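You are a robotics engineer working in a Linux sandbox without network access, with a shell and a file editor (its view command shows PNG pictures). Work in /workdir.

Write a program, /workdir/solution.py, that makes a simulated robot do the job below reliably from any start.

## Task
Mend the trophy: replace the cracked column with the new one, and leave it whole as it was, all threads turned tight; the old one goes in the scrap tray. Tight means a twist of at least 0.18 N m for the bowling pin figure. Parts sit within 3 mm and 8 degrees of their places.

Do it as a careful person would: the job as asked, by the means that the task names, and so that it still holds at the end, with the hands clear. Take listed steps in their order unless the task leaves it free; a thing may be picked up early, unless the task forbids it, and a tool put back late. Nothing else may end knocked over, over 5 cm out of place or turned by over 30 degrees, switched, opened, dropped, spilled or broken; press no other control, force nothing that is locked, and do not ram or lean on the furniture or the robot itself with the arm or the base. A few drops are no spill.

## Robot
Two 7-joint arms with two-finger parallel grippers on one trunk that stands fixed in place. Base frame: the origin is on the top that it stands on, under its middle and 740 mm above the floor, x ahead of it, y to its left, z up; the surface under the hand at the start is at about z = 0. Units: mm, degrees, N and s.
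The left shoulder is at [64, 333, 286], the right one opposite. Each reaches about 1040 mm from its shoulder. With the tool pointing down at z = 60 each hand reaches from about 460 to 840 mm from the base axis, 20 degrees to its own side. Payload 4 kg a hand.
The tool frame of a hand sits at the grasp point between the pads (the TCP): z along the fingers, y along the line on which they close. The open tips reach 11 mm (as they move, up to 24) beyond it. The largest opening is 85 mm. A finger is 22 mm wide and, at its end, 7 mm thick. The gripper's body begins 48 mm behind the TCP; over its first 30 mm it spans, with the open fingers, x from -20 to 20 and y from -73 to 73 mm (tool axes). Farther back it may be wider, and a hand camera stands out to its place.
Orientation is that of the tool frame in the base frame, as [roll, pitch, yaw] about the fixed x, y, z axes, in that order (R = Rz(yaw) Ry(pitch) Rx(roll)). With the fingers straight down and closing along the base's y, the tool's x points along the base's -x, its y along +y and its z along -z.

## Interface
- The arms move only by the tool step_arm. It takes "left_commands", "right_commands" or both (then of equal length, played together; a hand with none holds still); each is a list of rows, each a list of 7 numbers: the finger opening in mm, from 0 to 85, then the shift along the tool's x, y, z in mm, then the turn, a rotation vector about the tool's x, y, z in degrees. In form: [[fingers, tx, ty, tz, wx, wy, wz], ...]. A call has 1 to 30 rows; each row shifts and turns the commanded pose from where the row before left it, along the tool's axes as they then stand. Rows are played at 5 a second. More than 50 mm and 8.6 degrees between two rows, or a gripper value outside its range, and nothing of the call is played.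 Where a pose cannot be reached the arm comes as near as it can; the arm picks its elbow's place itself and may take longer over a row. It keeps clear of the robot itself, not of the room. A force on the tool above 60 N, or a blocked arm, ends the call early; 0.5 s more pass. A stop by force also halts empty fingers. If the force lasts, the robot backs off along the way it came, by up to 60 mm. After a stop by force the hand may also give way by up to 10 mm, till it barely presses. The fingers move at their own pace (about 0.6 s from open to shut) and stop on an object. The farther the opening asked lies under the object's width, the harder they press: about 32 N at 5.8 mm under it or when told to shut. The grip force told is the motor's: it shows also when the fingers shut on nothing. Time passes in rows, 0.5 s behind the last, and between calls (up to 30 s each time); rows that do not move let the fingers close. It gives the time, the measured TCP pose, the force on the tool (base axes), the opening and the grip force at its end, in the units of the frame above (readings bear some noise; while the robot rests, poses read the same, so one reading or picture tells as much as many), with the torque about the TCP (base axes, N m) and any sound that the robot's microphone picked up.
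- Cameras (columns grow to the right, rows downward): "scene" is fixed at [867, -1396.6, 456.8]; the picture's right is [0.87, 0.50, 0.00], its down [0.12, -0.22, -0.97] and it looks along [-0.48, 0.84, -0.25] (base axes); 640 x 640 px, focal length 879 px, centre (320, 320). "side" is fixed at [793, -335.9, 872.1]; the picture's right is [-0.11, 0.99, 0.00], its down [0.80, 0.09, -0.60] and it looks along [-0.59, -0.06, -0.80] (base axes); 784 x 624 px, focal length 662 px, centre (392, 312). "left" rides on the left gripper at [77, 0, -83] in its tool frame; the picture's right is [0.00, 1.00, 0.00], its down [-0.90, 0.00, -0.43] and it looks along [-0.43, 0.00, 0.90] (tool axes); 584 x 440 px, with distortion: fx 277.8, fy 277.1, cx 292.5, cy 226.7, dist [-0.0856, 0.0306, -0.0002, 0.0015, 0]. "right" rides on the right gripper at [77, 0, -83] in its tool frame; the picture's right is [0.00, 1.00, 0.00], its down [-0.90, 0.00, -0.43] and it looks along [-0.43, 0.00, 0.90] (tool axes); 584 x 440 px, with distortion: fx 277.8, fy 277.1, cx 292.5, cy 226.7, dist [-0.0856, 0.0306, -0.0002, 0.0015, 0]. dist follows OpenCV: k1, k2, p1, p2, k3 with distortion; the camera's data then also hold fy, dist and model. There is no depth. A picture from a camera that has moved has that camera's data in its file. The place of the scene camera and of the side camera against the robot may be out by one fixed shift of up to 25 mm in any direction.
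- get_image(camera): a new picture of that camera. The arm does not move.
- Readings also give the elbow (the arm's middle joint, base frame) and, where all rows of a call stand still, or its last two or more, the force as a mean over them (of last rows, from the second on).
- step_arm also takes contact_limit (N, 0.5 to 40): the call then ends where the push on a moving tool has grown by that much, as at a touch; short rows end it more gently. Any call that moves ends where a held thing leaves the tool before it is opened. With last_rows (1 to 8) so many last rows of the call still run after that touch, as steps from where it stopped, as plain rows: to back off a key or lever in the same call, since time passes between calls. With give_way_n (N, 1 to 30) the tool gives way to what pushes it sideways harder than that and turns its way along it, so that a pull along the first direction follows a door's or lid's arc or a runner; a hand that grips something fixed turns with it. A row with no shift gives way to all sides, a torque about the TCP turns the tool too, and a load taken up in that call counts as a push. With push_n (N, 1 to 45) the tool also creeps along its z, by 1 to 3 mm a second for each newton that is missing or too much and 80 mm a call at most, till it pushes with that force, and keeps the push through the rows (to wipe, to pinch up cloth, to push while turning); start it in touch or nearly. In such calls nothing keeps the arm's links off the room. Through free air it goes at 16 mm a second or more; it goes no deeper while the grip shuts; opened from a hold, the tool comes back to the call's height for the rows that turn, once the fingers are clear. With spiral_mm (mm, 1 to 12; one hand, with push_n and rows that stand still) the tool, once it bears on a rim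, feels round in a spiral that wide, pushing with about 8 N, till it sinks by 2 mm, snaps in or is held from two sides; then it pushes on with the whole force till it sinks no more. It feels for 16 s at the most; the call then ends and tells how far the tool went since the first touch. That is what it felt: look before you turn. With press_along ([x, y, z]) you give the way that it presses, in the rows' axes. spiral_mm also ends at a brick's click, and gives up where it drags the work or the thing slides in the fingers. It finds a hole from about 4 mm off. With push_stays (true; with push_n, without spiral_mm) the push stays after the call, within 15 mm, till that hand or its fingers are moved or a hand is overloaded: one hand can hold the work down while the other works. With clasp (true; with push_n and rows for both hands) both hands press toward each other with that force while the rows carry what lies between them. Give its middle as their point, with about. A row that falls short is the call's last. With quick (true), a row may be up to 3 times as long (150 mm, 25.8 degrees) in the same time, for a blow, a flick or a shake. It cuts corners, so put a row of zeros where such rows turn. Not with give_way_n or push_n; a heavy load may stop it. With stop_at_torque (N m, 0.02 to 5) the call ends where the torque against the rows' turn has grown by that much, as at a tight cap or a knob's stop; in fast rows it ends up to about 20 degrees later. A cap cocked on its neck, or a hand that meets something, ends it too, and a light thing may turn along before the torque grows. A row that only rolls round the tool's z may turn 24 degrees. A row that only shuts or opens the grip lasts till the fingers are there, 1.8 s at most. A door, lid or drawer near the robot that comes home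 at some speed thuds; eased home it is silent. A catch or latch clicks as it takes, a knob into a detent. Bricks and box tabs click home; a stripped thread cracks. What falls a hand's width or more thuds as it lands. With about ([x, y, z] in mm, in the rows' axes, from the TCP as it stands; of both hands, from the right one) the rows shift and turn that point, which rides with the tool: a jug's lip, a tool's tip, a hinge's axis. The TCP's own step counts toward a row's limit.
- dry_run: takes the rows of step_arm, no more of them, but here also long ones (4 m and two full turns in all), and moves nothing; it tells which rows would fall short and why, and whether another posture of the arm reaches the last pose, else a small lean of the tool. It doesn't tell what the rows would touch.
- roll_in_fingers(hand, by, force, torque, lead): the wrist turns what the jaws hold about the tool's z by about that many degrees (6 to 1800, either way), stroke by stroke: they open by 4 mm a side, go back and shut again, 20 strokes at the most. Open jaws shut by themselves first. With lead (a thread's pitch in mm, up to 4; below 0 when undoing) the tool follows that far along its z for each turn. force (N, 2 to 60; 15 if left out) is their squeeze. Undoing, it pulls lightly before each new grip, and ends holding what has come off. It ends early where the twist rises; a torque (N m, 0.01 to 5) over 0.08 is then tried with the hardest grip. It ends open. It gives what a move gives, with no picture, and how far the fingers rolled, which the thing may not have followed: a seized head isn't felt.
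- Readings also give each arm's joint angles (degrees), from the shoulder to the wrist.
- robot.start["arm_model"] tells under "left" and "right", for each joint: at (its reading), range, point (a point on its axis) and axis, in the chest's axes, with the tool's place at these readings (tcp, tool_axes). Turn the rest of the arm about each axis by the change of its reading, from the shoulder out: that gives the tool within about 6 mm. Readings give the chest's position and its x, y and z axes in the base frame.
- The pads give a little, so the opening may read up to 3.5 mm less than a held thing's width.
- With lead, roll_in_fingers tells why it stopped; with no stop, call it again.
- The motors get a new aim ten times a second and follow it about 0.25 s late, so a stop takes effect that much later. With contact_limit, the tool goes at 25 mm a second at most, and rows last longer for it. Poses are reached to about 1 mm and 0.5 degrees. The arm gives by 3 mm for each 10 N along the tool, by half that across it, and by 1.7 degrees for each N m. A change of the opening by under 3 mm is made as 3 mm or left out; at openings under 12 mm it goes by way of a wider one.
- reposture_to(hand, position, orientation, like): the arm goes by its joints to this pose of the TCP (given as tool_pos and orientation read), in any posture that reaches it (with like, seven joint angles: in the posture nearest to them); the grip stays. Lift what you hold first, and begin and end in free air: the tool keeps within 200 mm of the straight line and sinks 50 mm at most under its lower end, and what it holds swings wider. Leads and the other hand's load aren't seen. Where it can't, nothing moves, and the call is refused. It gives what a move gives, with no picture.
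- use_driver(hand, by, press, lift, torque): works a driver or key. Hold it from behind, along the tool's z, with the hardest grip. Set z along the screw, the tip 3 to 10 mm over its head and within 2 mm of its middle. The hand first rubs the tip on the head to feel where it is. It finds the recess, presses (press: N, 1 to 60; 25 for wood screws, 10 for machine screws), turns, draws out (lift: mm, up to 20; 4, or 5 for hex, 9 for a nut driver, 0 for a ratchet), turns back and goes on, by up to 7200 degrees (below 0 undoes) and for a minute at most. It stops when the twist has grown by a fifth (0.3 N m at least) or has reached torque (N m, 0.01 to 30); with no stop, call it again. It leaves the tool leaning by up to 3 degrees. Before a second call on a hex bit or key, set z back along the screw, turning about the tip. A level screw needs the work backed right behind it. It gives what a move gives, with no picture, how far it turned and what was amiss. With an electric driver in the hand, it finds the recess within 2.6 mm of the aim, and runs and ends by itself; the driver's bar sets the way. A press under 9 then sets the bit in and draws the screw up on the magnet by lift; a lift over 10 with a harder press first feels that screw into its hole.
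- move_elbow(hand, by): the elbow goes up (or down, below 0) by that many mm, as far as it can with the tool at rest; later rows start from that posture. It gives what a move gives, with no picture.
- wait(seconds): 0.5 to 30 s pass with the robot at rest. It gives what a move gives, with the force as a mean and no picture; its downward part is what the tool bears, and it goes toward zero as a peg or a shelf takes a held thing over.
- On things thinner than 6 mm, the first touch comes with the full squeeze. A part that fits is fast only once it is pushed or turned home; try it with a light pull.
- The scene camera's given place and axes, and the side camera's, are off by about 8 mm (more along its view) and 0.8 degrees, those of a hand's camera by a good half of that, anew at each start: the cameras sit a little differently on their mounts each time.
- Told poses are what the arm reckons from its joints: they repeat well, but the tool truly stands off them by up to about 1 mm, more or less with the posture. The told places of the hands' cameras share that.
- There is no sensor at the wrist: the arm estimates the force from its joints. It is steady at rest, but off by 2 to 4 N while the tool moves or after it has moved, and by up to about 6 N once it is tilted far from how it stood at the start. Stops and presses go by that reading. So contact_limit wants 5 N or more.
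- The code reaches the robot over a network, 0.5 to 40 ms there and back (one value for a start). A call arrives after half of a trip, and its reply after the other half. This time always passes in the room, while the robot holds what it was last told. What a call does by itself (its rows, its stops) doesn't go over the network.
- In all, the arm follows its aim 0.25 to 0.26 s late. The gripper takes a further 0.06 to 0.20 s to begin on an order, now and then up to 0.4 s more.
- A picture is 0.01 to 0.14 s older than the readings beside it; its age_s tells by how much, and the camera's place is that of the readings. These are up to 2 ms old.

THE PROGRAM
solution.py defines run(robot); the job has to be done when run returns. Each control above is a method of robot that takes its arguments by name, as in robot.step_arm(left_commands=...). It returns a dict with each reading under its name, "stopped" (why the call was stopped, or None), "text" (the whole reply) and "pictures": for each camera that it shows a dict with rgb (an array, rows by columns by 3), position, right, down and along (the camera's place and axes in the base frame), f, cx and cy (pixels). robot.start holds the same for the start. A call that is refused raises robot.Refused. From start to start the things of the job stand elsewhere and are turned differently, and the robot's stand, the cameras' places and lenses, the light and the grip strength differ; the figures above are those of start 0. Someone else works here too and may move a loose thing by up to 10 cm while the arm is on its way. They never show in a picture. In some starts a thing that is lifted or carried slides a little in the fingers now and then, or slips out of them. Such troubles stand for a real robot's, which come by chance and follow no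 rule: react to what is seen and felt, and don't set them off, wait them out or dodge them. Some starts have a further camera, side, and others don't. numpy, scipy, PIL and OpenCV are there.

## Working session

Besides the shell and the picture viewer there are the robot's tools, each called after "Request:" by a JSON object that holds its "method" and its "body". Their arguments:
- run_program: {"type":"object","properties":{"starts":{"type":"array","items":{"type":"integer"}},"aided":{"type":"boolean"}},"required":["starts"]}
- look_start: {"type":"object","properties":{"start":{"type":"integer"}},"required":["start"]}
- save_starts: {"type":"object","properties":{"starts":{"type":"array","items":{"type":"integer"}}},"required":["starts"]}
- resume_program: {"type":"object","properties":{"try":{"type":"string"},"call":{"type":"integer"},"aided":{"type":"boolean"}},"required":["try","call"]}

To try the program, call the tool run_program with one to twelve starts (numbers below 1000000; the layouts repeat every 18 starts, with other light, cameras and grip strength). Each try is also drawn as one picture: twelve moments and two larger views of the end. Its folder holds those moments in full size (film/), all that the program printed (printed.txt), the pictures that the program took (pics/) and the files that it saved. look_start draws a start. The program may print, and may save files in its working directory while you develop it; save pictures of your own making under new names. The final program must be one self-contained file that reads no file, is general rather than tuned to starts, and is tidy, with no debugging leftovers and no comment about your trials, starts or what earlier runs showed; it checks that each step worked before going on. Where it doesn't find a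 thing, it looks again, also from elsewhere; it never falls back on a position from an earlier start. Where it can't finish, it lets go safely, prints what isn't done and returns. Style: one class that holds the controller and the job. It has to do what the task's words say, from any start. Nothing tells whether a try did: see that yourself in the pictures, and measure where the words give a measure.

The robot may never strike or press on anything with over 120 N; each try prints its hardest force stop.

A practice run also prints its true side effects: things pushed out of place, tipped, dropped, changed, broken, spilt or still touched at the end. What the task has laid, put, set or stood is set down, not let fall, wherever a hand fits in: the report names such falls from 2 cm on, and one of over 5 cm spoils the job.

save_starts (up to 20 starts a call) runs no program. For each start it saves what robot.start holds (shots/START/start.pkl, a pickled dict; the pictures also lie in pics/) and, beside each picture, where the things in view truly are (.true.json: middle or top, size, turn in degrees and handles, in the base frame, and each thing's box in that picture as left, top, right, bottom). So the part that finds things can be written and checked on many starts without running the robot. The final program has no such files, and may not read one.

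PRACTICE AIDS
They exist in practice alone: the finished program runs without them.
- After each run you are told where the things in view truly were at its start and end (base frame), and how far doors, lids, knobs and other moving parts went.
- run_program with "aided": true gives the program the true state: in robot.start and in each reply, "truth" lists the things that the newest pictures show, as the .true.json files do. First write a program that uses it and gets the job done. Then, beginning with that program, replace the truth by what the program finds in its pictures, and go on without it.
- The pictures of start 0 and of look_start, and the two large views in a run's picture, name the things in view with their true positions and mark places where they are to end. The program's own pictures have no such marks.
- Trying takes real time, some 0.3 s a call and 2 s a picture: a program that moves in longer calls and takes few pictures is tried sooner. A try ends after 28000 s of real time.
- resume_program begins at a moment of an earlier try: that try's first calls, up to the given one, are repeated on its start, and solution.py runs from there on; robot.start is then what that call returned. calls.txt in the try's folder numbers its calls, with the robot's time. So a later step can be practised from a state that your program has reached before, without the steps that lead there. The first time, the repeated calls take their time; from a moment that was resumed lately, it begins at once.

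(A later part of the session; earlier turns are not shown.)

```bash
cd /workdir && cat parts/70_plan.py parts/80_job.py parts/90_run.py
```

```text
    # --------------------------------------------------------------------------------- planning

    def seat(self, name):
        raised = THREAD_PITCH * min(self.turns_out, THREAD_TURNS) * (name == "figure")
        return self.things["base"] @ frame([0, 0, SEATS[name] + raised])

    @staticmethod
    def clearing_height(name, on_rod):
        """How far the hand must rise from a part's place before it may go sideways, with the part or without."""
        return max(ROD_TOP - SEATS[name] + 28 if on_rod else 0, 90 if name == "figure" else 65)

    def reach_merit(self, hand, name, places, grasp, where):
        """How well the hand can hold a part at each of some places, and rise from there."""
        skip = [name] + {"rod": ["base"] + self.stack, "tray": ["tray"]}.get(where, [])
        avoid = None if where == "spot" else MAST[:1]
        load = (name, np.linalg.inv(grasp))
        poses = places @ grasp
        least = np.where(abs(poses[:, 2, 1]) < 0.05, 22.0, -1.0)
        for height in np.array([0, 0.5, 1]) * self.clearing_height(name, where == "rod"):
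            alive = least >= 0
            slack = self.slack(hand, shifted(poses[alive], height * UP), opening_for(name), load, skip, avoid)
            least[alive] = np.minimum(least[alive], slack)
        return np.where(least < 0, -np.inf, least - abs(self.states_of(hand, poses)[:, 3]) / 40)

    def holds(self, name, places, where):
        """For each hand and tilt, the best way to hold a part at one of some places."""
        steepest = 70 if lean(places[0]) > 45 else 40 * (name != "figure")
        holds = []
        for hand in HANDS:
            for tilt in range(-steepest, steepest + 1, 10):
                merits = self.reach_merit(hand, name, places, upright_grasp(name, tilt), where)
                if merits.max() > -np.inf:
                    turn = heading(places[0, :3, :3].T @ places[merits.argmax(), :3, 0])
                    grasp = frame(yaw=turn) @ upright_grasp(name, tilt)
                    bonus = 25 * grips_deep(name, tilt) + 3 * (hand == self.working) - abs(tilt) / 4 - max(tilt, 0) / 8
                    holds.append(Hold(hand, grasp, merits.max() + bonus))
        if not holds:
            raise RuntimeError(f"no hand can hold the {name} ({where})")
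        return sorted(holds, key=lambda hold: -hold.merit)

    def picks(self, name):
        return self.holds(name, self.things[name] @ symmetries(name), self.where(name))

    def end_places(self, name, target):
        """The places that will do for a part on the rod or in the tray, and what speaks against each."""
        if target == "rod":
            places = self.seat(name) @ symmetries(name)
            return places, 8.0 * (np.arange(len(places)) > 0)
        spots = frame(grid([0, -25, 25], [0, -15, 15], [TRAY_FLOOR]))
        places = (self.things["tray"] @ spots[:, None] @ symmetries(name)).reshape(-1, 4, 4)
        return places, length(places[:, :2, 3] - self.things["tray"][:2, 3]) / 5

    def free_spots(self, name):
        """Bare places on the table for a part, the best first, and what speaks against each."""
        bare = (self.table.from_things > 35) & ~(self.table.points % 20).any(1)
        spots, from_edge = self.table.points[bare], self.table.from_edge[bare]
        probes = np.c_[spots + 20 * UP, np.zeros(len(spots))][:, None]
        room = np.minimum(self.room(probes, skip=[name]), gap_between(probes, self.fixtures))
        cost = length(spots - self.things[name][:3, 3] * [1, 1, 0]) / 18
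        cost += np.maximum(105 - room, 0) / 3 + np.maximum(170 - from_edge, 0) / 7
        order = [index for index in np.argsort(cost) if room[index] > 55 and from_edge[index] > 60]
        return spots[order], cost[order]

    def plan_move(self, name, target, picks):
        """Choose the hold and the end place for taking a part to "rod", "tray" or "aside".

        Where no hold reaches both ends, the plan ends at a spot from which another can go on.
        """
        options, onward_holds = [], []

        def consider(hold, places, where, costs):
            merits = hold.merit - costs + self.reach_merit(hold.hand, name, places, hold.grasp, where)
            if merits.max() > -np.inf:
                options.append((merits.max(), Plan(hold.hand, hold.grasp, places[merits.argmax()], where)))

        if target != "aside":
            places, costs = self.end_places(name, target)
            for hold in picks:
                consider(hold, places, target, costs)
            onward_holds = [] if options else self.holds(name, places, target)[:3]
        spots, spot_costs = self.free_spots(name)
        for first in range(0, len(spots), 80):
            if options:
                break
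            places = frame(spots[first:first + 80, None], np.arange(0, 360, 30)).reshape(-1, 4, 4)
            onward = [hold.merit + self.reach_merit(hold.hand, name, places, hold.grasp, "aside") for hold in onward_holds]
            onward = np.reshape(onward, (len(onward), -1, 12)).max((0, 2)) if onward else 0
            for hold in picks[:3]:
                consider(hold, places, "spot", np.repeat(spot_costs[first:first + 80] - onward, 12))
        if not options:
            raise RuntimeError(f"there is no place to set the {name} down")
        return max(options, key=lambda option: option[0])[1]

    def screwing_range(self):
        """The hand that can turn the figure farthest in a stroke, and its lowest and highest spin there."""
        chosen = (-np.inf,)
        spins = np.arange(-SPIN_LIMIT + 5, SPIN_LIMIT, 5.0)
        for hand in HANDS:
            state = self.states_of(hand, self.seat("figure") @ upright_grasp("figure", 0))
            states = np.array([[[*state[:2], state[2] + rise, spin, 0] for spin in spins] for rise in (0, 45)])
            slack = self.slack(hand, self.poses_of(hand, states), 45, None, ["base"] + self.stack, MAST[:1]).min(0)
            for run in np.split(np.arange(len(spins)), np.flatnonzero(np.diff(slack > 2)) + 1):
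                merit = spins[run[-1]] - spins[run[0]] + 3 * min(np.median(slack[run]), 25)
                if slack[run[0]] > 2 and len(run) > 8 and merit > chosen[0]:
                    chosen = (merit, hand, spins[run[0]], spins[run[-1]])
        if len(chosen) == 1:
            raise RuntimeError("no hand can turn the figure")
        return chosen[1:]


    # ------------------------------------------------------------------------- taking and placing

    def in_tray(self, points):
        return (abs(apply(np.linalg.inv(self.things["tray"]), points))[:, :2] < [70, 60]).all(1)

    def where(self, name):
        return "rod" if name in self.stack else "tray" if self.in_tray([self.things[name][:3, 3]])[0] else "aside"

    def rise(self, hand, height, **limits):
        return self.slide(hand, shifted(self.aim[hand], height * UP), **limits)

    def draw_back(self, hand, height):
        """Let go of what has not been lifted, and go straight up to a height as far as there is room."""
        if hand not in self.load and self.opening[hand] == 0:
            self.set_fingers(hand, np.clip(self.sense(hand, "finger_gap") + 18, 45, 85))
        rises = np.arange(20, height - self.aim[hand][2, 3], 20)
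        if len(rises):
            free = np.cumprod(self.slack(hand, frame(np.outer(rises, UP)) @ self.aim[hand], skip=BLOCKS) > -3)
            self.rise(hand, 20 * free.sum(), contact_limit=TOUCH + 4)

    def check_place(self, hand, name, expected):
        """Look at a thing, and see that it still is about where the plan has it."""
        self.look(hand, name)
        if self.lost:
            raise Setback(f"the {min(self.lost)} is not where it was")
        step = step_between(expected, self.things[name])
        if length(step[:3]) > 12 or length(step[3:]) > 12:
            raise Setback(f"the {name} has been moved")

    def reach_for(self, hand, name, grasp):
        """Bring the open hand round a part, by sight."""
        expected = self.things[name]
        height = self.clearing_height(name, name in self.stack)
        self.set_fingers(hand, opening_for(name))
        self.travel(hand, shifted(expected @ grasp, height * UP))
        self.check_place(hand, name, expected)
        self.settle(hand, shifted(self.things[name] @ grasp, height * UP))
        if self.slide(hand, self.things[name] @ grasp, contact_limit=TOUCH + 2):
            raise Setback(f"the {hand} hand touched something on its way down to the {name}")
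        self.check_place(hand, name, self.things[name])
        self.settle(hand, self.things[name] @ grasp)

    def grip(self, hand, name):
        self.set_fingers(hand, 0)
        if not -5 < self.sense(hand, "finger_gap") - PARTS[name][0] < 4:
            raise Setback(f"the {name} is not squarely between the fingers")

    def lift(self, hand, name, grasp, pull=TOUCH + 4):
        """Lift the gripped part clear; where it withstands the pull, go back and return False."""
        start, height = self.aim[hand], self.clearing_height(name, name in self.stack)
        self.load[hand] = (name, np.linalg.inv(grasp))
        if self.rise(hand, 8, pace=1.6, contact_limit=pull) or self.rise(hand, height - 8, contact_limit=pull + 2):
            self.slide(hand, start, contact_limit=TOUCH + 2)
            del self.load[hand]
            return False
        if name in self.stack:
            self.stack.remove(name)
        return True

    def let_go(self, hand, name):
        self.set_fingers(hand, opening_for(name))
        self.rise(hand, self.clearing_height(name, name in self.stack))

    def holding(self, hand, place):
        """The tool's pose that brings its load to a place."""
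        return place @ np.linalg.inv(self.load[hand][1])

    def lower(self, hand, goal):
        """Go down to a pose and gently a little beyond; returns how far above it the hand stays."""
        if self.tool(hand)[2, 3] < goal[2, 3] + 7 or not self.slide(hand, shifted(goal, 4 * UP), contact_limit=TOUCH + 2):
            self.slide(hand, shifted(goal, -5 * UP), pace=1.2, contact_limit=TOUCH)
        return self.tool(hand)[2, 3] - goal[2, 3]

    def thread_on(self, hand, place):
        """Let the load down the rod, feeling for the hole wherever it bears; returns how high it stays."""
        seat = place[2, 3]
        goal = self.holding(hand, place)
        for level in [level for level in (ROD_TOP, ROD_SHOULDER) if level > seat] + [seat]:
            passed = 2.5 if level == seat else -3.3
            for tries in range(4):
                step = shifted(goal, (level - seat) * UP)
                if self.tool(hand)[2, 3] - step[2, 3] < min(passed, 0) or self.lower(hand, step) < passed:
                    break
                if tries == 3:
                    return self.tool(hand)[2, 3] - goal[2, 3]
                self.play(hand, [[0] * 7] * 2, push_n=8, spiral_mm=3 + tries, press_along=(-goal[2, :3]).tolist())
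                self.aim[hand] = self.tool(hand)
                goal = shifted(goal, (self.tool(hand)[:3, 3] - goal[:3, 3]) * [1, 1, 0])
        return self.tool(hand)[2, 3] - goal[2, 3]

    def put(self, name, plan):
        """Carry the load to its place, set it down there and let go."""
        hand, anchor = plan.hand, {"rod": "base", "tray": "tray"}.get(plan.where)
        height = self.clearing_height(name, plan.where == "rod")
        place = plan.place
        self.travel(hand, shifted(self.holding(hand, place), height * UP))
        self.look_at_load(hand)
        if anchor:
            expected = self.things[anchor]
            self.check_place(hand, anchor, expected)
            place = self.things[anchor] @ np.linalg.inv(expected) @ place
        self.settle(hand, shifted(self.holding(hand, place), height * UP))
        short = self.thread_on(hand, place) if plan.where == "rod" else self.lower(hand, self.holding(hand, place))
        if short > 3:
            self.rise(hand, height - short)
            raise Setback(f"something keeps the {name} {short:.0f} mm above its place")
        del self.load[hand]
        self.things[name] = place
        if plan.where == "rod":
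            self.stack.append(name)
        self.let_go(hand, name)
        self.check_place(hand, name, place)

    def move(self, name, target):
        """Take a part, or carry on with it, toward "rod", "tray" or "aside"."""
        if self.load:
            (hand, (_, pose)), = self.load.items()
            plan = self.plan_move(name, target, [Hold(hand, np.linalg.inv(pose), 0)])
            self.begin_with(hand, (plan.place @ plan.grasp)[None])
        else:
            plan = self.plan_move(name, target, self.picks(name))
            self.begin_with(plan.hand, np.array([self.things[name], plan.place]) @ plan.grasp)
            self.reach_for(plan.hand, name, plan.grasp)
            self.grip(plan.hand, name)
            if not self.lift(plan.hand, name, plan.grasp):
                raise Setback(f"the {name} did not come up")
        self.put(name, plan)

    def begin_with(self, hand, poses):
        """Get a hand ready to work at some poses."""
        self.working = hand
        if hand not in self.mount:
            self.calibrate(hand)
        self.make_way(hand, poses)

    # ----------------------------------------------------------------------------------- screwing

    def over_figure(self, hand, spin):
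        """The pose for turning the figure."""
        state = self.states_of(hand, self.seat("figure") @ upright_grasp("figure", 0))
        return self.poses_of(hand, [*state[:3], spin, 0])

    def roll(self, hand, turn, pace, lead=0.0, press=0.0):
        """Turn the hand left about its own axis, rising by `lead` mm a turn, after sinking by `press` mm."""
        count = int(abs(turn) / pace) + 1
        rows = [[self.opening[hand], 0, 0, -lead * turn / 360 / count, 0, 0, -turn / count]] * count
        if self.play(hand, [[self.opening[hand], 0, 0, press, 0, 0, 0]] * bool(press) + rows):
            raise Setback(f"the {hand} hand was stopped in its turn")

    def begin_screwing(self, hand, spin):
        self.begin_with(hand, self.over_figure(hand, spin)[None])
        self.things["figure"] = self.seat("figure")
        self.reach_for(hand, "figure", np.linalg.inv(self.seat("figure")) @ self.over_figure(hand, spin))

    def stroke(self, hand, spin, turn, pace=12):
        """Wind the open hand back to a spin, centre it by sight, grip the figure and turn it left.

        The hand presses down a little meanwhile, so that the base stays put.
        """
        self.roll(hand, spin - self.state(hand)[3], 12)
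        self.check_place(hand, "base", self.things["base"])
        self.settle(hand, self.over_figure(hand, spin))
        self.grip(hand, "figure")
        self.turns_out = max(self.turns_out + turn / 360, 0)
        self.roll(hand, turn, pace, THREAD_PITCH, PRESS)
        self.things["figure"] = self.seat("figure")

    def unscrew(self):
        """Turn the figure off its thread and lift it."""
        hand, low, high = self.screwing_range()
        self.begin_screwing(hand, low)
        self.tight = False
        while self.turns_out < 3 * THREAD_TURNS:
            self.stroke(hand, low, *((high - low, 12) if self.turns_out else (24, 4)))
            if self.turns_out > THREAD_TURNS + 0.2 and self.lift(hand, "figure", upright_grasp("figure", 0), TOUCH):
                return
            self.set_fingers(hand, opening_for("figure"))
        raise RuntimeError("the figure does not come off its thread")

    def screw(self):
        """Turn the figure down its thread in long strokes, and then tight."""
        hand, low, high = self.screwing_range()
        self.turns_out = min(self.turns_out, THREAD_TURNS)
        self.begin_screwing(hand, high)
        while self.turns_out > 0.11:
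            left = 360 * (self.turns_out - 0.1)
            self.stroke(hand, high, -left / np.ceil(left / (high - low)))
            self.set_fingers(hand, opening_for("figure"))
        self.tighten(hand, (low + high) / 2)
        self.let_go(hand, "figure")
        self.check_place(hand, "base", self.things["base"])

    def tighten(self, hand, spin):
        """Go on in short strokes until the twist, felt as the fingers let go, is surely tight."""
        twists = []
        while not self.tight:
            if len(twists) > 80:
                raise RuntimeError("the figure does not get tight")
            self.stroke(hand, spin, -13, pace=4)
            held = self.sense(hand, "moment")[2]
            self.set_fingers(hand, opening_for("figure"))
            twists.append(held - self.sense(hand, "moment")[2])
            self.tight = any(np.mean(twists[-last:]) - TWIST_DOUBT / np.sqrt(last) > TIGHT for last in range(2, len(twists) + 1))

    # ------------------------------------------------------------------------------------ the job

    def stack_is_right(self):
        """Whether all that is on the rod may stay there."""
        skew = wrap(heading(self.things["tier"][:3, 0]) - heading(self.things["base"][:3, 0]), 90)
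        return self.stack == WHOLE[:len(self.stack)] and not ("tier" in self.stack and abs(skew) > 6)

    def next_part(self):
        """The part that has to be moved next, if any."""
        if self.load:
            return self.load[self.working][0]
        if not self.stack_is_right():
            return self.stack[-1]
        if self.where("cracked column") != "tray":
            return "cracked column"
        return WHOLE[len(self.stack)] if self.stack != WHOLE else None

    def target(self, name):
        if name == "cracked column":
            return "tray"
        return "rod" if self.stack_is_right() and self.stack + [name] == WHOLE[:len(self.stack) + 1] else "aside"

    def advance(self):
        """Do the next step that the job needs; returns False when there is none."""
        name = self.next_part()
        if self.wall is None:
            self.survey()
        elif self.lost:
            self.find_lost(min(self.lost))
        elif name == "figure" and name in self.stack:
            self.unscrew()
        elif name:
            self.move(name, self.target(name))
        elif not self.tight:
            self.screw()
        else:
            return False
        return True

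    def left_to_do(self):
        undone = [f"the {name} is not on the trophy" for name in WHOLE if name not in self.stack]
        undone += ["the cracked column is not in the scrap tray"] * (self.where("cracked column") != "tray")
        undone += ["the tier is askew"] * (self.stack == WHOLE and not self.stack_is_right())
        return undone + ["the figure is not tight"] * (not self.tight)

    def withdraw(self):
        """Set down what is still held, and bring the hand clear."""
        for _ in range(3):
            with suppress(RuntimeError):
                self.draw_back(self.working, 300 if self.load else 420)
            with suppress(RuntimeError):
                if not self.load:
                    return
                self.lost.clear()
                self.move(self.next_part(), "aside")

    def mend(self):
        try:
            for _ in range(50):
                try:
                    if not self.advance():
                        break
                except Setback as setback:
                    print(f"Trying again: {setback}.")
                    with suppress(Setback):
                        self.draw_back(self.working, 300)
        except RuntimeError as trouble:
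            print(f"Giving up: {trouble}.")
        self.withdraw()
        print("Not done: " + "; ".join(self.left_to_do()) + "." if self.left_to_do() else "The trophy is mended.")


def run(robot):
    TrophyMender(robot).mend()
```

```bash
cd /workdir && cat dev/common.py dev/watch.py dev/drop.py build.py sub.py rep.py off.py vlib.py vs.py
```

```text
import sys, pickle, time, os, traceback, copy
np.set_printoptions(precision=1, suppress=True, linewidth=200)
NAMES = {'trophy base': 'base', 'column': 'new column', 'marble tier': 'tier', 'trophy riser': 'riser', 'bowling pin figure': 'figure',
         'cracked column': 'cracked column', 'trophy leaflet': 'leaflet', 'scrap tray': 'tray', 'column ring': 'ring'}


def say(*a):
    print(*a, flush=True); print(*a, file=sys.__stdout__, flush=True)


class Logged(TrophyMender):
    @classmethod
    def resumed(cls, robot, run, shot):
        first = pickle.load(open(f'/workdir/runs/{run}/start.pkl', 'rb'))
        now = robot.wait(seconds=0.5)
        robot.start = {**first, **now}
        self = cls(robot)
        d = pickle.load(open(f'/workdir/runs/{run}/v{shot:03d}.pkl', 'rb'))
        self.things, self.stack, self.load, self.opening, self.truth = d['things'], d['stack'], d['load'], d['opening'], d['known']
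        for key, value in (d.get('more') or {}).items(): setattr(self, key, value)
        self.table = Table(*pickle.load(open(f'/workdir/runs/{run}/table.pkl', 'rb')))
        return self

    def __init__(self, robot):
        sys.stdout = open('log.txt', 'w')
        self.count, self.truth, self.raw, self.t0, self.shots = 0, {}, {}, time.time(), 0
        super().__init__(robot)
        self.note(robot.start)
        pickle.dump({k: v for k, v in robot.start.items()}, open('start.pkl', 'wb'))

    def note(self, reply):
        self.seen = []
        for t in reply.get('truth') or []:
            if t['name'] in NAMES:
                name = NAMES[t['name']]
                if 'centre' in t:
                    self.truth[name] = frame([*t['centre'][:2], t['foot_top_z'][0]], t['yaw']); self.raw[name] = t; self.seen.append(name)
                elif name == 'tray':
                    self.truth[name] = frame([*t['top'][:2], 0], t['yaw']); self.seen.append(name)

    def call(self, control, **arguments):
        reply = super().call(control, **arguments)
        self.count += 1
        self.note(reply)
        hand = arguments.get('hand') or next((h for h in HANDS if f'{h}_commands' in arguments), None)
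        rows = arguments.get(f'{hand}_commands')
        line = f'  #{self.count} {control[:6]} {(hand or arguments.get("camera") or "-")[:1]} n{len(rows) if rows else 0} ' + ' '.join(f'{k}={v}' for k, v in arguments.items() if 'commands' not in k and k not in ('hand', 'camera'))
        if control == 'dry_run':
            if 'fall short' in reply['text']:
                print(line, reply['text'][:400].replace('\n', ' | '), flush=True)
        elif hand and 'clock' in reply:
            off = length(posture(self.shoulder[hand], self.tool(hand))[1] - self.sense(hand, 'elbow'))
            extra = {k: v for k, v in reply.items() if not k.startswith(('left_', 'right_', 'chest')) and k not in ('text', 'pictures', 'truth', 'clock') and v is not None and 'joints allow' not in k}
            print(line, f't{reply["clock"]:.0f}/{time.time() - self.t0:.0f}', self.sense(hand, 'tool_pos'), 'st', self.state(hand)[3:], 'F', self.sense(hand, 'wrist_force'), 'Mz', self.sense(hand, 'moment')[2],
                  'gap', self.sense(hand, 'finger_gap'), self.sense(hand, 'grip_force'), f'elb {off:.0f}', extra or '', flush=True)
        elif control == 'get_image':
            cam = arguments['camera']; pic = dict(reply['pictures'][cam]); pic['rgb'] = cv2.imencode('.png', pic['rgb'])[1]
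            self.shots += 1
            pickle.dump(dict(pic=pic, cam=cam, call=self.count, read={k: v for k, v in self.reading.items() if k not in ('pictures', 'arm_model', 'truth')}, truth=reply.get('truth'),
                             known=dict(self.truth), things=dict(self.things), stack=list(self.stack), load=dict(self.load), opening=dict(self.opening),
                             more={k: copy.deepcopy(getattr(self, k)) for k in ('mount', 'wall', 'lost', 'working', 'turns_out', 'tight')}, where=[f.name for f in traceback.extract_stack()[-6:-1]]), open(f'v{self.shots:03d}.pkl', 'wb'))
            print(line, f'v{self.shots:03d}', flush=True)
        return reply
#include watchlib
def run(robot):
    Watch(robot).finish()
#include watchlib
class Drop(Watch):
    def setup(self):
        rng = np.random.default_rng(int(abs(self.robot.start['pictures']['scene']['position'][0] * 10)))
        names = rng.choice(['figure', 'riser', 'tier', 'cracked column', 'new column'], 2, replace=False, p=[.3, .25, .1, .15, .2])
        self.drops = {(str(n), 0 if 'column' in n else int(rng.integers(2))): int(rng.integers(7, 20)) for n in names}
        self.lifts, self.rows_left = {}, None
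        return self

    def lift(self, hand, name, *a):
        count = self.lifts[name] = self.lifts.get(name, -1) + 1
        self.rows_left = self.drops.pop((name, count), None)
        return super().lift(hand, name, *a)

    def play(self, hand, rows, **limits):
        if hand in self.load and self.rows_left is not None and 'push_n' not in limits:
            if self.rows_left < len(rows):
                left, self.rows_left = self.rows_left, None
                if left: super().play(hand, rows[:left], **limits)
                name, held = self.load[hand]
                say('DROP', name, 'from', (self.tool(hand) @ held)[:3, 3].round())
                self.call('step_arm', **{f'{hand}_commands': [[PARTS[name][0] + 6, 0, 0, 0, 0, 0, 0]] * 5})
                self.note_slip(hand)
            self.rows_left -= len(rows)
        return super().play(hand, rows, **limits)

    def find_lost(self, name):
        try: super().find_lost(name)
        finally:
            t = self.raw.get(name); say('  true', t and t['centre'], t and t['tilt'], 'found' if name not in self.lost else 'LOST', self.where(name), self.error(name, self.things[name]))

def run(robot):
    Drop(robot).setup().finish()
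import sys, glob, re
name = sys.argv[1]
src = ''.join(open(f).read() for f in sorted(glob.glob('/workdir/parts/*.py')))
if name != 'final':
    tail = re.sub(r'#include (\w+)', lambda m: open(f'/workdir/dev/{m[1]}.py').read(), open(f'/workdir/dev/{name}.py').read())
    src += '\n\n' + open('/workdir/dev/common.py').read() + '\n\n' + tail
open('/workdir/solution.py', 'w').write(src)
compile(src, 'solution.py', 'exec')
print(name, len(src.splitlines()), 'lines')
def sub(path, a, b, n=1):
    path='/workdir/'+path if '/' in path else [f for f in __import__('glob').glob('/workdir/parts/*.py') if f.split('/')[-1].startswith(path)][0]
    s=open(path).read(); assert s.count(a)>=1,(path,a); assert n!=1 or s.count(a)==1,(path,a,s.count(a)); open(path,'w').write(s.replace(a,b))
import sys,glob,re,numpy as np
for d in sorted(glob.glob(f'/workdir/runs/{sys.argv[1]}*')):
    L=open(d+'/log.txt').read().split('\n'); out=[]
    see=[(float(m[2]),m[1],i) for i,l in enumerate(L) if (m:=re.match(r'   SEE (.*?) (\d\.\d\d)',l))]
    low=sorted(see)[:2]
    errs=[(np.array(m[2].split(),float),m[1],i) for i,l in enumerate(L) if (m:=re.match(r'   (?:SEE|LOAD) ([a-z ]+).*?err \[(.*?)\]',l))]
    first=next((i for i,l in enumerate(L) if 'MOUNT' in l),0)
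    big=[f'{n.strip()}@{i}:{np.abs(e).max():.1f}' for e,n,i in errs if i>first and np.abs(e).max()>2.6]
    mz=[(int(m[1]),float(m[2]),float(m[3])) for l in L if (m:=re.search(r' n(\d+) .* Mz (\S+) gap (\S+)',l))]
    tw=[round(a[1]-b[1],2) for a,b in zip(mz,mz[1:]) if a[0]==5 and a[2]<32 and b[0]==1 and b[2]>40]
    sp=[re.search(r"\] *(\{.*)?$|elb \d+ (.*)",l) for l in L if 'spiral_mm' in l]
    print(d[-7:],'low',[f'{n}@{i}:{m}' for m,n,i in low],'big',big,'spirals',len(sp),'twists',tw[-9:],'plans',''.join(l.split(' [')[0].split()[-3][0] for l in L if l.startswith('PLAN')))
    for i,l in enumerate(L):
        if l.startswith(('Trying','Giving','Not done','Trace')): print('     ',i,l[:140])
"""Offline access to the program with a pickled state."""
import sys, pickle, json, glob, time, numpy as np
np.set_printoptions(precision=1, suppress=True, linewidth=180)
exec(''.join(open(f).read() for f in sorted(glob.glob('/workdir/parts/*.py'))))
class R:
    class Refused(Exception): pass
def state(run, shot):
    r=R(); r.start=pickle.load(open(f'/workdir/runs/{run}/start.pkl','rb')); d=pickle.load(open(f'/workdir/runs/{run}/v{shot:03d}.pkl','rb'))
    r.start={**r.start,**d['read']}; m=TrophyMender(r)
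    m.things,m.stack,m.load,m.opening=d['things'],d['stack'],d['load'],d['opening']
    return m,d
def stand(m):
    yaw = heading(m.things['leaflet'][:3, 0])
    T = frame([-50, -230, 0], 90) if yaw > 0 else frame([280, 170, 0], -90) if m.things['base'][1, 3] > 50 else frame([325, -325, 0], -45)
    m.wall = (-T[:3, 1], -T[:3, 1] @ T[:3, 3] - 390)
from off import *
import os
RUNS16=[f'016_start{s}' for s in (30,31,32,33,34,35,36,37,38,39,41,42)]
def load(run,shot):
    d=pickle.load(open(f'/workdir/runs/{run}/v{shot:03d}.pkl','rb')); d['pic']['rgb']=cv2.imdecode(d['pic']['rgb'],1); d['shot']=shot; d['run']=run; return d
def shots(run): return sorted(int(f[-7:-4]) for f in glob.glob(f'/workdir/runs/{run}/v*.pkl'))
def rawview(d):
    p=d['pic']; pose=np.eye(4); pose[:3]=np.c_[p['right'],p['down'],p['along'],p['position']]
    return View(pose,(p['f'],p.get('fy',p['f']),p['cx'],p['cy'],*p.get('dist',[0]*5)),p['rgb'].astype(np.float32),tints_of(p['rgb'].astype(np.float32)),robot_balls(d))
NAMES = {'trophy base': 'base', 'column': 'new column', 'marble tier': 'tier', 'trophy riser': 'riser', 'bowling pin figure': 'figure',
         'cracked column': 'cracked column', 'trophy leaflet': 'leaflet', 'scrap tray': 'tray'}
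def truth(d):
    out={}
    for t in d['truth'] or []:
        if t['name'] in NAMES and 'centre' in t:
            n=NAMES[t['name']]; z=t['centre'][2]-PARTS[n][1]/2 if n in PARTS else 0
            if n in PARTS and not any(n==v[0] for v in d['load'].values()):
                for zz in (0,4,42,117,133,161):
                    if abs(z-zz)<0.7: z=zz
            out[n]=frame([*t['centre'][:2],z],t['yaw'])
    return out

_starts={}
def mender(d):
    if d['run'] not in _starts: _starts[d['run']]=pickle.load(open(f"/workdir/runs/{d['run']}/start.pkl",'rb'))
    r=R(); r.start={**_starts[d['run']],**d['read']}; m=TrophyMender(r); m.things,m.stack,m.load,m.opening=dict(d['things']),list(d['stack']),dict(d['load']),d['opening']; m.lost=set()
    return m
def robot_balls(d):
    m=mender(d); hand=d['cam']
    if hand not in HANDS: return MAST
    fingers=carried(m.tool(hand),hand_balls(float(m.sense(hand,'finger_gap')))[len(HAND_BODY):])
    return np.vstack([MAST,fingers,m.balls_now(m.other(hand))]+[pedestal_balls(m.shoulder[h]) for h in HANDS])
def draw(view,solids,pose,screens,k=4,box=None,im=None):
    e=edges_of(solids); _,index,pts,outw,size,border=outline(view,e,pose[None],True)
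    px=project(view,pts); ok=np.isfinite(px[:,0]); hid=hidden(view,pts,screens+moved(solids,pose)); ok&=~hid
    if box is None:
        c=(px[ok].min(0)+px[ok].max(0))/2 if ok.any() else np.array([292,220]); h=max((px[ok].max(0)-px[ok].min(0)).max()/2+10,30) if ok.any() else 200
        k=300/h; box=c-h
    A=np.array([[k,0,-k*box[0]],[0,k,-k*box[1]]]); im=cv2.warpAffine(view.rgb[...,::-1].astype(np.uint8),A,(600,600),flags=cv2.INTER_CUBIC)
    for p,b in zip(px[ok],border[ok]): cv2.circle(im,tuple(((p-box)*k*16).astype(int)),18,(255,0,255) if b else (255,255,0),-1,cv2.LINE_AA,4)
    return im
def sheet(ims,cols,out='/tmp/a.png',w=None):
    ims=list(ims)
    while len(ims)%cols: ims.append(0*ims[0])
    im=np.vstack([np.hstack(ims[i:i+cols]) for i in range(0,len(ims),cols)])
    if w: im=cv2.resize(im,None,fx=w/im.shape[1],fy=w/im.shape[1],interpolation=cv2.INTER_AREA)
    cv2.imwrite(out,im)
def group(T,stack):
    base=T['base']; return SOLIDS['base']+[s for n in stack for s in moved(SOLIDS[n],frame([0,0,SEATS[n]],heading(T[n][:3,0])-heading(base[:3,0]) if n in T else 0))]
def tintim(v):
    return np.clip(v.tints@np.array([[255,255,255],[0,200,255],[255,60,0],[0,0,255],[0,140,0]],np.float32),0,255).astype(np.uint8)

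def feed(m,d):
    m.reading={**m.robot.start,**d['read']}; m.opening=d['opening']
    m.robot.get_image=lambda camera: {'pictures':{camera:d['pic']}}
def fresh(run):
    r=R(); r.start=pickle.load(open(f'/workdir/runs/{run}/start.pkl','rb')); return TrophyMender(r)
def viewof(m,d):
    feed(m,d); return m.view(d['cam'])
"""python3 vs.py out cols width run:shot[,shot..] ...   montage of logged views"""
import sys,pickle,cv2,numpy as np
from mont import mont
ims=[]
for a in sys.argv[4:]:
    run,shots=a.split(':')
    for s in shots.split(','):
        d=pickle.load(open(f'runs/{run}/v{int(s):03d}.pkl','rb')); im=cv2.imdecode(d['pic']['rgb'],1)[...,::-1].copy()
        cv2.putText(im,f'{run[-7:]}:{s}',(4,16),0,0.55,(0,255,255),2); ims.append(im)
mont(ims,sys.argv[1],int(sys.argv[2]),int(sys.argv[3]) or None)
```

```bash
cd /workdir && cat dev/watchlib.py; grep -n "left the tool" runs/01[6-9]*/log.txt | cut -c1-330; ls runs
```

```text
class Watch(Logged):
    def error(self, name, pose):
        if name not in self.seen: return 'unseen'
        t = self.raw.get(name)
        mid = apply(pose, [[0, 0, PARTS[name][1] / 2 if name in PARTS else 0]])[0]
        true = np.array(t['centre']) if name in PARTS else self.truth[name][:3, 3]
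        e = mid - true
        if length(e) > 3.5: self.big.append((self.shots, name, e.round().tolist()))
        return f"err {e} yaw {wrap(heading(pose[:3, 0]) - heading(self.truth[name][:3, 0]), PERIODS.get(name, 1e-3)):.1f} tilt {lean(pose):.1f}/{t.get('tilt') if t else ''}"

    big = []

    def accept(self, name, match):
        ok = super().accept(name, match)
        print(f'   SEE {name} {match.merit:.2f}', self.error(name, match.pose), flush=True)
        return ok

    def look(self, hand, name):
        super().look(hand, name)
        if name in self.stack + ['base'] and 'tier' in self.stack: print('   tier', self.error('tier', self.things['tier']))

    def look_at_load(self, hand):
        name, before = self.load[hand]
        super().look_at_load(hand)
        print('   LOAD', name, step_between(before, self.load[hand][1]), self.error(name, self.tool(hand) @ self.load[hand][1]), flush=True)

    def map_table(self, views):
        super().map_table(views)
        pickle.dump(tuple(self.table), open('table.pkl', 'wb'))

    def calibrate(self, hand):
        super().calibrate(hand)
        print('   MOUNT', hand, step_between(np.eye(4), self.mount[hand]), self.error('base', self.things['base']))

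    def plan_move(self, name, target, picks):
        plan = super().plan_move(name, target, picks)
        print('PLAN', name, target, plan.hand, round(float(self.states_of(plan.hand, plan.place @ plan.grasp)[4])), plan.where, plan.place[:3, 3], flush=True)
        return plan

    def finish(self):
        try:
            self.mend()
        except (Exception, SystemExit):
            print(traceback.format_exc()); say('CRASH', traceback.format_exc()[-300:])
        self.call('get_image', camera='scene')
        for t in self.raw.values(): print('END', t['name'], t['centre'], t['yaw'], t['tilt'], flush=True)
        for line in open('log.txt'):
            if line.startswith(('Trying', 'Giving', 'Not done')): print(line.strip()[:150], file=sys.__stdout__)
runs/016_start37/log.txt:189:  #190 step_a r n3 contact_limit=8 t312/637 [ 185.5 -470.7   79.6] st [-11.7 -19.9] F [ 0.3 -1.2 -0.3] Mz 0.07 gap 14.0 2.8 elb 74 {'stopped': 'stopped in row 3 (right hand): the held thing left the tool; the commanded pose is now the measured one', 'stopped in row 3 (right hand)': 'the held thing le
runs/019_start50/log.txt:178:  #147 step_a r n3 contact_limit=8 t283/575 [ 203.8 -198.8   50.1] st [-12.6 -20. ] F [-0.5 -0.4  1.6] Mz 0.21 gap 2.3 0.0 elb 23 {'stopped': 'stopped in row 3 (right hand): the held thing left the tool; the commanded pose is now the measured one', 'stopped in row 3 (right hand)': 'the held thing lef
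runs/019_start55/log.txt:238:  #200 step_a l n11  t371/684 [ 339.9 -299.3   87.2] st [ 6.  -0.3] F [1.2 2.1 1. ] Mz 0.06 gap 0.0 22.6 elb 15 {'stopped': 'stopped in row 11 (left hand): the held thing left the tool; the commanded pose is now the measured one', 'heard': 'thud', 'stopped in row 11 (left hand)': 'the held thing left
runs/019_start57/log.txt:178:  #154 step_a l n17  t300/592 [  56.3 -148.9  174.9] st [24.2  0.1] F [ 0.6 -0.3 -0.4] Mz -0.17 gap 0.0 17.3 elb 25 {'stopped': 'stopped in row 13 (left hand): the held thing left the tool; the commanded pose is now the measured one', 'heard': 'thud', 'stopped in row 13 (left hand)': 'the held thing 
002_start0
004_start6
005_start6
006_start6
007_start6
008_start6
009_start6
010_start10
010_start2
010_start6
010_start7
011_start15
012_start15
013_start15
014_start19
014_start22
014_start25
014_start27
015_start20
015_start21
015_start23
015_start24
015_start26
015_start27
015_start28
015_start29
016_start30
016_start31
016_start32
016_start33
016_start34
016_start35
016_start36
016_start37
016_start38
016_start39
016_start41
016_start42
017_start31
018_start43
018_start44
018_start45
018_start46
018_start47
018_start48
019_start49
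019_start50
019_start51
019_start52
019_start53
019_start54
019_start55
019_start56
019_start57
019_start58
```

```bash
cd /workdir && sed -n 185,262p runs/019_start55/log.txt | cut -c1-220
```

```text
   LOAD figure [ 4.8 -0.6 -6.3 -0.2 -1.7 -0. ] err [-0.2  3.9 -7.5] yaw 0.0 tilt 1.5/0
  #159 step_a l n1  t307/593 [ 100.4 -117.3  148.2] st [-5.4 -1.8] F [1.6 0.1 0.7] Mz -0.04 gap 26.1 28.5 elb 9 
  #160 step_a l n4 contact_limit=8 t311/598 [ 100.4 -116.1   61.6] st [-5.4 -1.8] F [3.  0.7 2.1] Mz 0.05 gap 26.1 28.9 elb 8 
  #161 step_a l n8 contact_limit=6 t313/600 [ 100.7 -117.2   52.4] st [-5.4 -1.8] F [ 1.7 -0.4  1. ] Mz 0.19 gap 26.1 28.6 elb 7 
  #162 step_a l n1  t314/601 [ 100.8 -117.3   53.5] st [-4.9 -1.7] F [ 2.1 -0.3  1.7] Mz 0.1 gap 45.3 0.1 elb 8 
  #163 step_a l n4  t315/602 [ 100.  -117.1  143.7] st [-4.8 -1.7] F [ 1.5 -1.4 -0.3] Mz -0.09 gap 45.3 0.0 elb 9 
  #164 get_im l n0  v038
   SEE figure 1.29 err [ 0.2 -0.4  0. ] yaw -0.0 tilt 0.0/0
PLAN riser aside left 0 spot [ -20. -160.    0.]
  #165 step_a l n1  t317/605 [ 100.4 -116.8  143. ] st [-4.9 -1.8] F [ 1.5 -1.5 -0.3] Mz -0.08 gap 58.5 0.1 elb 10 
  #167 step_a l n7  t319/607 [ 200.2 -240.2  227.4] st [ 2.3 -0.2] F [2.7 1.2 0.9] Mz 0.02 gap 58.5 0.1 elb 16 
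  #168 get_im l n0  v039
   SEE base 1.01 err [ 0.1 -0.9  0. ] yaw -0.3 tilt 0.0/0
   tier err [ 0.1 -0.9 -0. ] yaw -0.8 tilt 0.0/0
Trying again: the riser has been moved.
  #169 step_a l n3 contact_limit=10 t323/615 [ 200.3 -240.5  288. ] st [ 2.3 -0.1] F [ 1.8 -0.2 -0.1] Mz -0.13 gap 58.5 0.1 elb 13 
PLAN riser aside left 0 spot [ -20. -160.    0.]
  #170 step_a l n1  t325/617 [ 200.  -240.4  287.4] st [ 2.2 -0.2] F [ 1.8 -0.1 -0.1] Mz -0.14 gap 58.5 0.0 elb 13 
  #172 step_a l n3  t326/618 [ 206.  -235.6  226.5] st [0.3 0.1] F [0.8 0.2 2.1] Mz 0.17 gap 58.5 0.0 elb 18 
  #173 get_im l n0  v040
   SEE base 0.99 err [ 0.  -0.7  0. ] yaw -0.2 tilt 0.0/0
   tier err [ 0.  -0.7 -0. ] yaw -0.8 tilt 0.0/0
  #174 step_a l n3 contact_limit=8 t330/623 [ 205.9 -235.   159.2] st [0.3 0.1] F [ 1.7 -1.3  0.5] Mz 0.05 gap 58.5 0.1 elb 18 
  #175 get_im l n0  v041
   SEE base 1.00 err [-0.1 -0.6  0. ] yaw -0.1 tilt 0.0/0
   tier err [-0.1 -0.6 -0. ] yaw -0.8 tilt 0.0/0
  #176 step_a l n1  t332/629 [ 206.2 -234.7  159.6] st [0.3 0.2] F [ 1.7 -1.5  0.8] Mz 0.14 gap 39.9 28.9 elb 18 
  #177 step_a l n6 contact_limit=10 t334/633 [ 206.  -234.6  167.3] st [0.3 0.1] F [ 2.1 -1.3  0.5] Mz -0.1 gap 39.9 28.7 elb 17 
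  #178 step_a l n3 contact_limit=12 t337/637 [ 206.3 -234.7  227.8] st [0.3 0.2] F [ 0.8  0.3 -0.7] Mz -0.11 gap 39.9 28.6 elb 14 
  #180 step_a l n17  t341/643 [ -20.7 -159.9   90.7] st [ 9. -0.] F [0.9 1.2 1.7] Mz 0.05 gap 39.9 28.4 elb 5 
  #181 get_im l n0  v042
   LOAD riser [ 0.  -0.  -1.  -0.2  0.4  0. ] err [ 0.3  0.2 -0.4] yaw 0.0 tilt 0.4/0
  #182 step_a l n1  t342/645 [ -20.3 -160.3   91.4] st [ 9.5 -0.5] F [1.1 1.5 2.2] Mz -0.02 gap 39.9 28.9 elb 5 
  #183 step_a l n3 contact_limit=8 t345/649 [ -19.9 -159.7   31.1] st [ 9.5 -0.5] F [2.5 1.1 0.8] Mz 0.01 gap 39.9 28.6 elb 10 
  #184 step_a l n8 contact_limit=6 t347/652 [ -20.1 -160.4   26.7] st [ 9.1 -0.5] F [1.8 0.9 2.6] Mz 0.19 gap 39.9 28.9 elb 10 {'stopped': "stopped in row 8 (left hand): the force on the tool changed by as much as was as
  #185 step_a l n1  t348/653 [ -20.1 -160.4   26.7] st [ 9.1 -0.5] F [2. 1. 2.] Mz 0.19 gap 57.9 0.1 elb 10 
  #186 step_a l n3  t349/654 [ -19.6 -160.3   92.6] st [ 9.  -0.3] F [ 1.1 -1.7  0.7] Mz -0.09 gap 57.9 0.1 elb 9 
  #187 get_im l n0  v043
   SEE riser 1.42 err [-0.1 -0.4  0. ] yaw 0.0 tilt 0.0/0
PLAN tier aside left 0 spot [ 340. -300.    0.]
  #189 step_a r n8  t353/659 [ -43.3 -717.1  399.3] st [-0.1 -0. ] F [1.9 1.5 1.4] Mz 0.14 gap 45.3 0.0 elb 35 
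  #190 step_a l n1  t354/660 [ -19.5 -160.3   91.9] st [ 9.  -0.5] F [ 1.3 -1.5  0.7] Mz -0.02 gap 74.1 0.1 elb 9 
  #192 step_a l n11  t356/663 [ 206.1 -233.7  224. ] st [-30.1  -0.2] F [0.8 0.4 0.8] Mz 0.18 gap 74.1 0.0 elb 3 
  #193 get_im l n0  v044
   SEE base 0.94 err [-0.4 -0.8  0. ] yaw -0.0 tilt 0.0/0
   tier err [-0.4 -0.8 -0. ] yaw -0.7 tilt 0.0/0
  #194 step_a l n4 contact_limit=8 t361/668 [ 205.9 -233.7  139.9] st [-30.1  -0.3] F [ 1.5 -1.2 -0.3] Mz 0.1 gap 74.1 0.0 elb 2 
  #195 get_im l n0  v045
   SEE base 0.95 err [-0.3 -0.5  0. ] yaw 0.0 tilt 0.0/0
   tier err [-0.3 -0.5 -0. ] yaw -0.7 tilt 0.0/0
  #196 step_a l n1  t363/673 [ 205.3 -233.8  140.4] st [-30.1   0.1] F [ 1.4 -1.1 -0.6] Mz 0.13 gap 56.1 28.9 elb 1 
  #197 step_a l n6 contact_limit=10 t365/675 [ 205.9 -234.   148.8] st [-30.1   0.1] F [ 2.8 -1.  -2.2] Mz -0.08 gap 56.1 29.1 elb 1 
  #198 step_a l n4 contact_limit=12 t368/680 [ 205.8 -233.9  223.8] st [-30.    0.1] F [ 1.2  0.5 -1.2] Mz -0.16 gap 56.1 28.8 elb 3 
  #200 step_a l n11  t371/684 [ 339.9 -299.3   87.2] st [ 6.  -0.3] F [1.2 2.1 1. ] Mz 0.06 gap 0.0 22.6 elb 15 {'stopped': 'stopped in row 11 (left hand): the held thing left the tool; the commanded pose is now the meas
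  #201 step_a l n1  t373/686 [ 339.7 -299.3   86.8] st [ 5.9 -0.2] F [1.2 1.1 2.2] Mz 0.11 gap 74.4 0.2 elb 15 
Trying again: the tier has slipped out of the left hand.
  #202 step_a l n5 contact_limit=10 t378/690 [ 340.3 -299.   206.9] st [ 6.  -0.2] F [1.2 0.2 0.7] Mz -0.12 gap 74.4 0.0 elb 4 
  #204 step_a l n17  t382/693 [260.7 139.5 469.8] st [109.9   0. ] F [ 3.  -0.1  1.7] Mz -0.02 gap 74.4 0.0 elb 26 
  #205 get_im l n0  v046
  #207 step_a l n15  t386/697 [259.9 138.1 469.3] st [-0.2 -0.1] F [ 1.9 -1.4  1.9] Mz 0.0 gap 74.4 0.0 elb 38 
  #208 get_im l n0  v047
  #210 step_a l n15  t389/700 [260.1 138.3 468.8] st [-110.2    0. ] F [ 2.3 -0.6  1.6] Mz 0.06 gap 74.4 0.1 elb 64 
  #211 get_im l n0  v048
   SEE tier 1.29 err [-4.3 -3.7  0. ] yaw -4.9 tilt 0.0/0
  true [329.0, -295.0, 8.0] 0 found aside err [-4.3 -3.7  0. ] yaw -4.9 tilt 0.0/0
PLAN cracked column tray right -30 tray [ 398.7 -510.6    4. ]
  #212 step_a r n1  t393/706 [ -43.5 -716.3  399.5] st [-0. -0.] F [1.3 0.9 1.9] Mz 0.16 gap 60.3 0.1 elb 35 
  #214 step_a r n24  t398/711 [ 207.9 -232.6  262.9] st [ -3.4 -29.9] F [-0.3 -1.7  1.5] Mz 0.09 gap 60.3 0.1 elb 39 
  #215 get_im r n0  v049
   SEE base 1.06 err [0.6 1.2 0. ] yaw 0.6 tilt 0.0/0
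  #216 step_a r n1  t399/713 [ 210.1 -230.6  263.8] st [ -3.1 -30. ] F [-1.  -2.2  3.2] Mz -0.06 gap 60.3 0.0 elb 40 
  #217 step_a r n7 contact_limit=8 t406/718 [ 209.6 -231.1  104.1] st [ -3. -30.] F [-2.  -2.1  3.4] Mz 0.13 gap 60.3 0.0 elb 82 
  #218 get_im r n0  v050
   SEE base 1.05 err [-0.4  1.   0. ] yaw 0.9 tilt 0.0/0
  #219 step_a r n1  t408/721 [ 208.3 -230.7  103.7] st [ -2.9 -30. ] F [-1.6 -1.   3.9] Mz 0.11 gap 60.3 0.0 elb 82 
  #220 step_a r n1  t409/723 [ 208.6 -230.9  103.8] st [ -2.7 -30. ] F [-0.5 -1.6  0.8] Mz 0.08 gap 40.5 28.7 elb 82 
  #221 step_a r n5 contact_limit=10 t411/726 [ 208.8 -231.1  112. ] st [ -2.6 -30. ] F [-2.  -2.1  1.5] Mz 0.04 gap 40.5 28.7 elb 81 
  #222 step_a r n7 contact_limit=12 t417/736 [ 209.1 -231.   263.9] st [ -2.5 -29.9] F [-0.3 -2.4  0.2] Mz -0.04 gap 40.5 28.2 elb 41 
```

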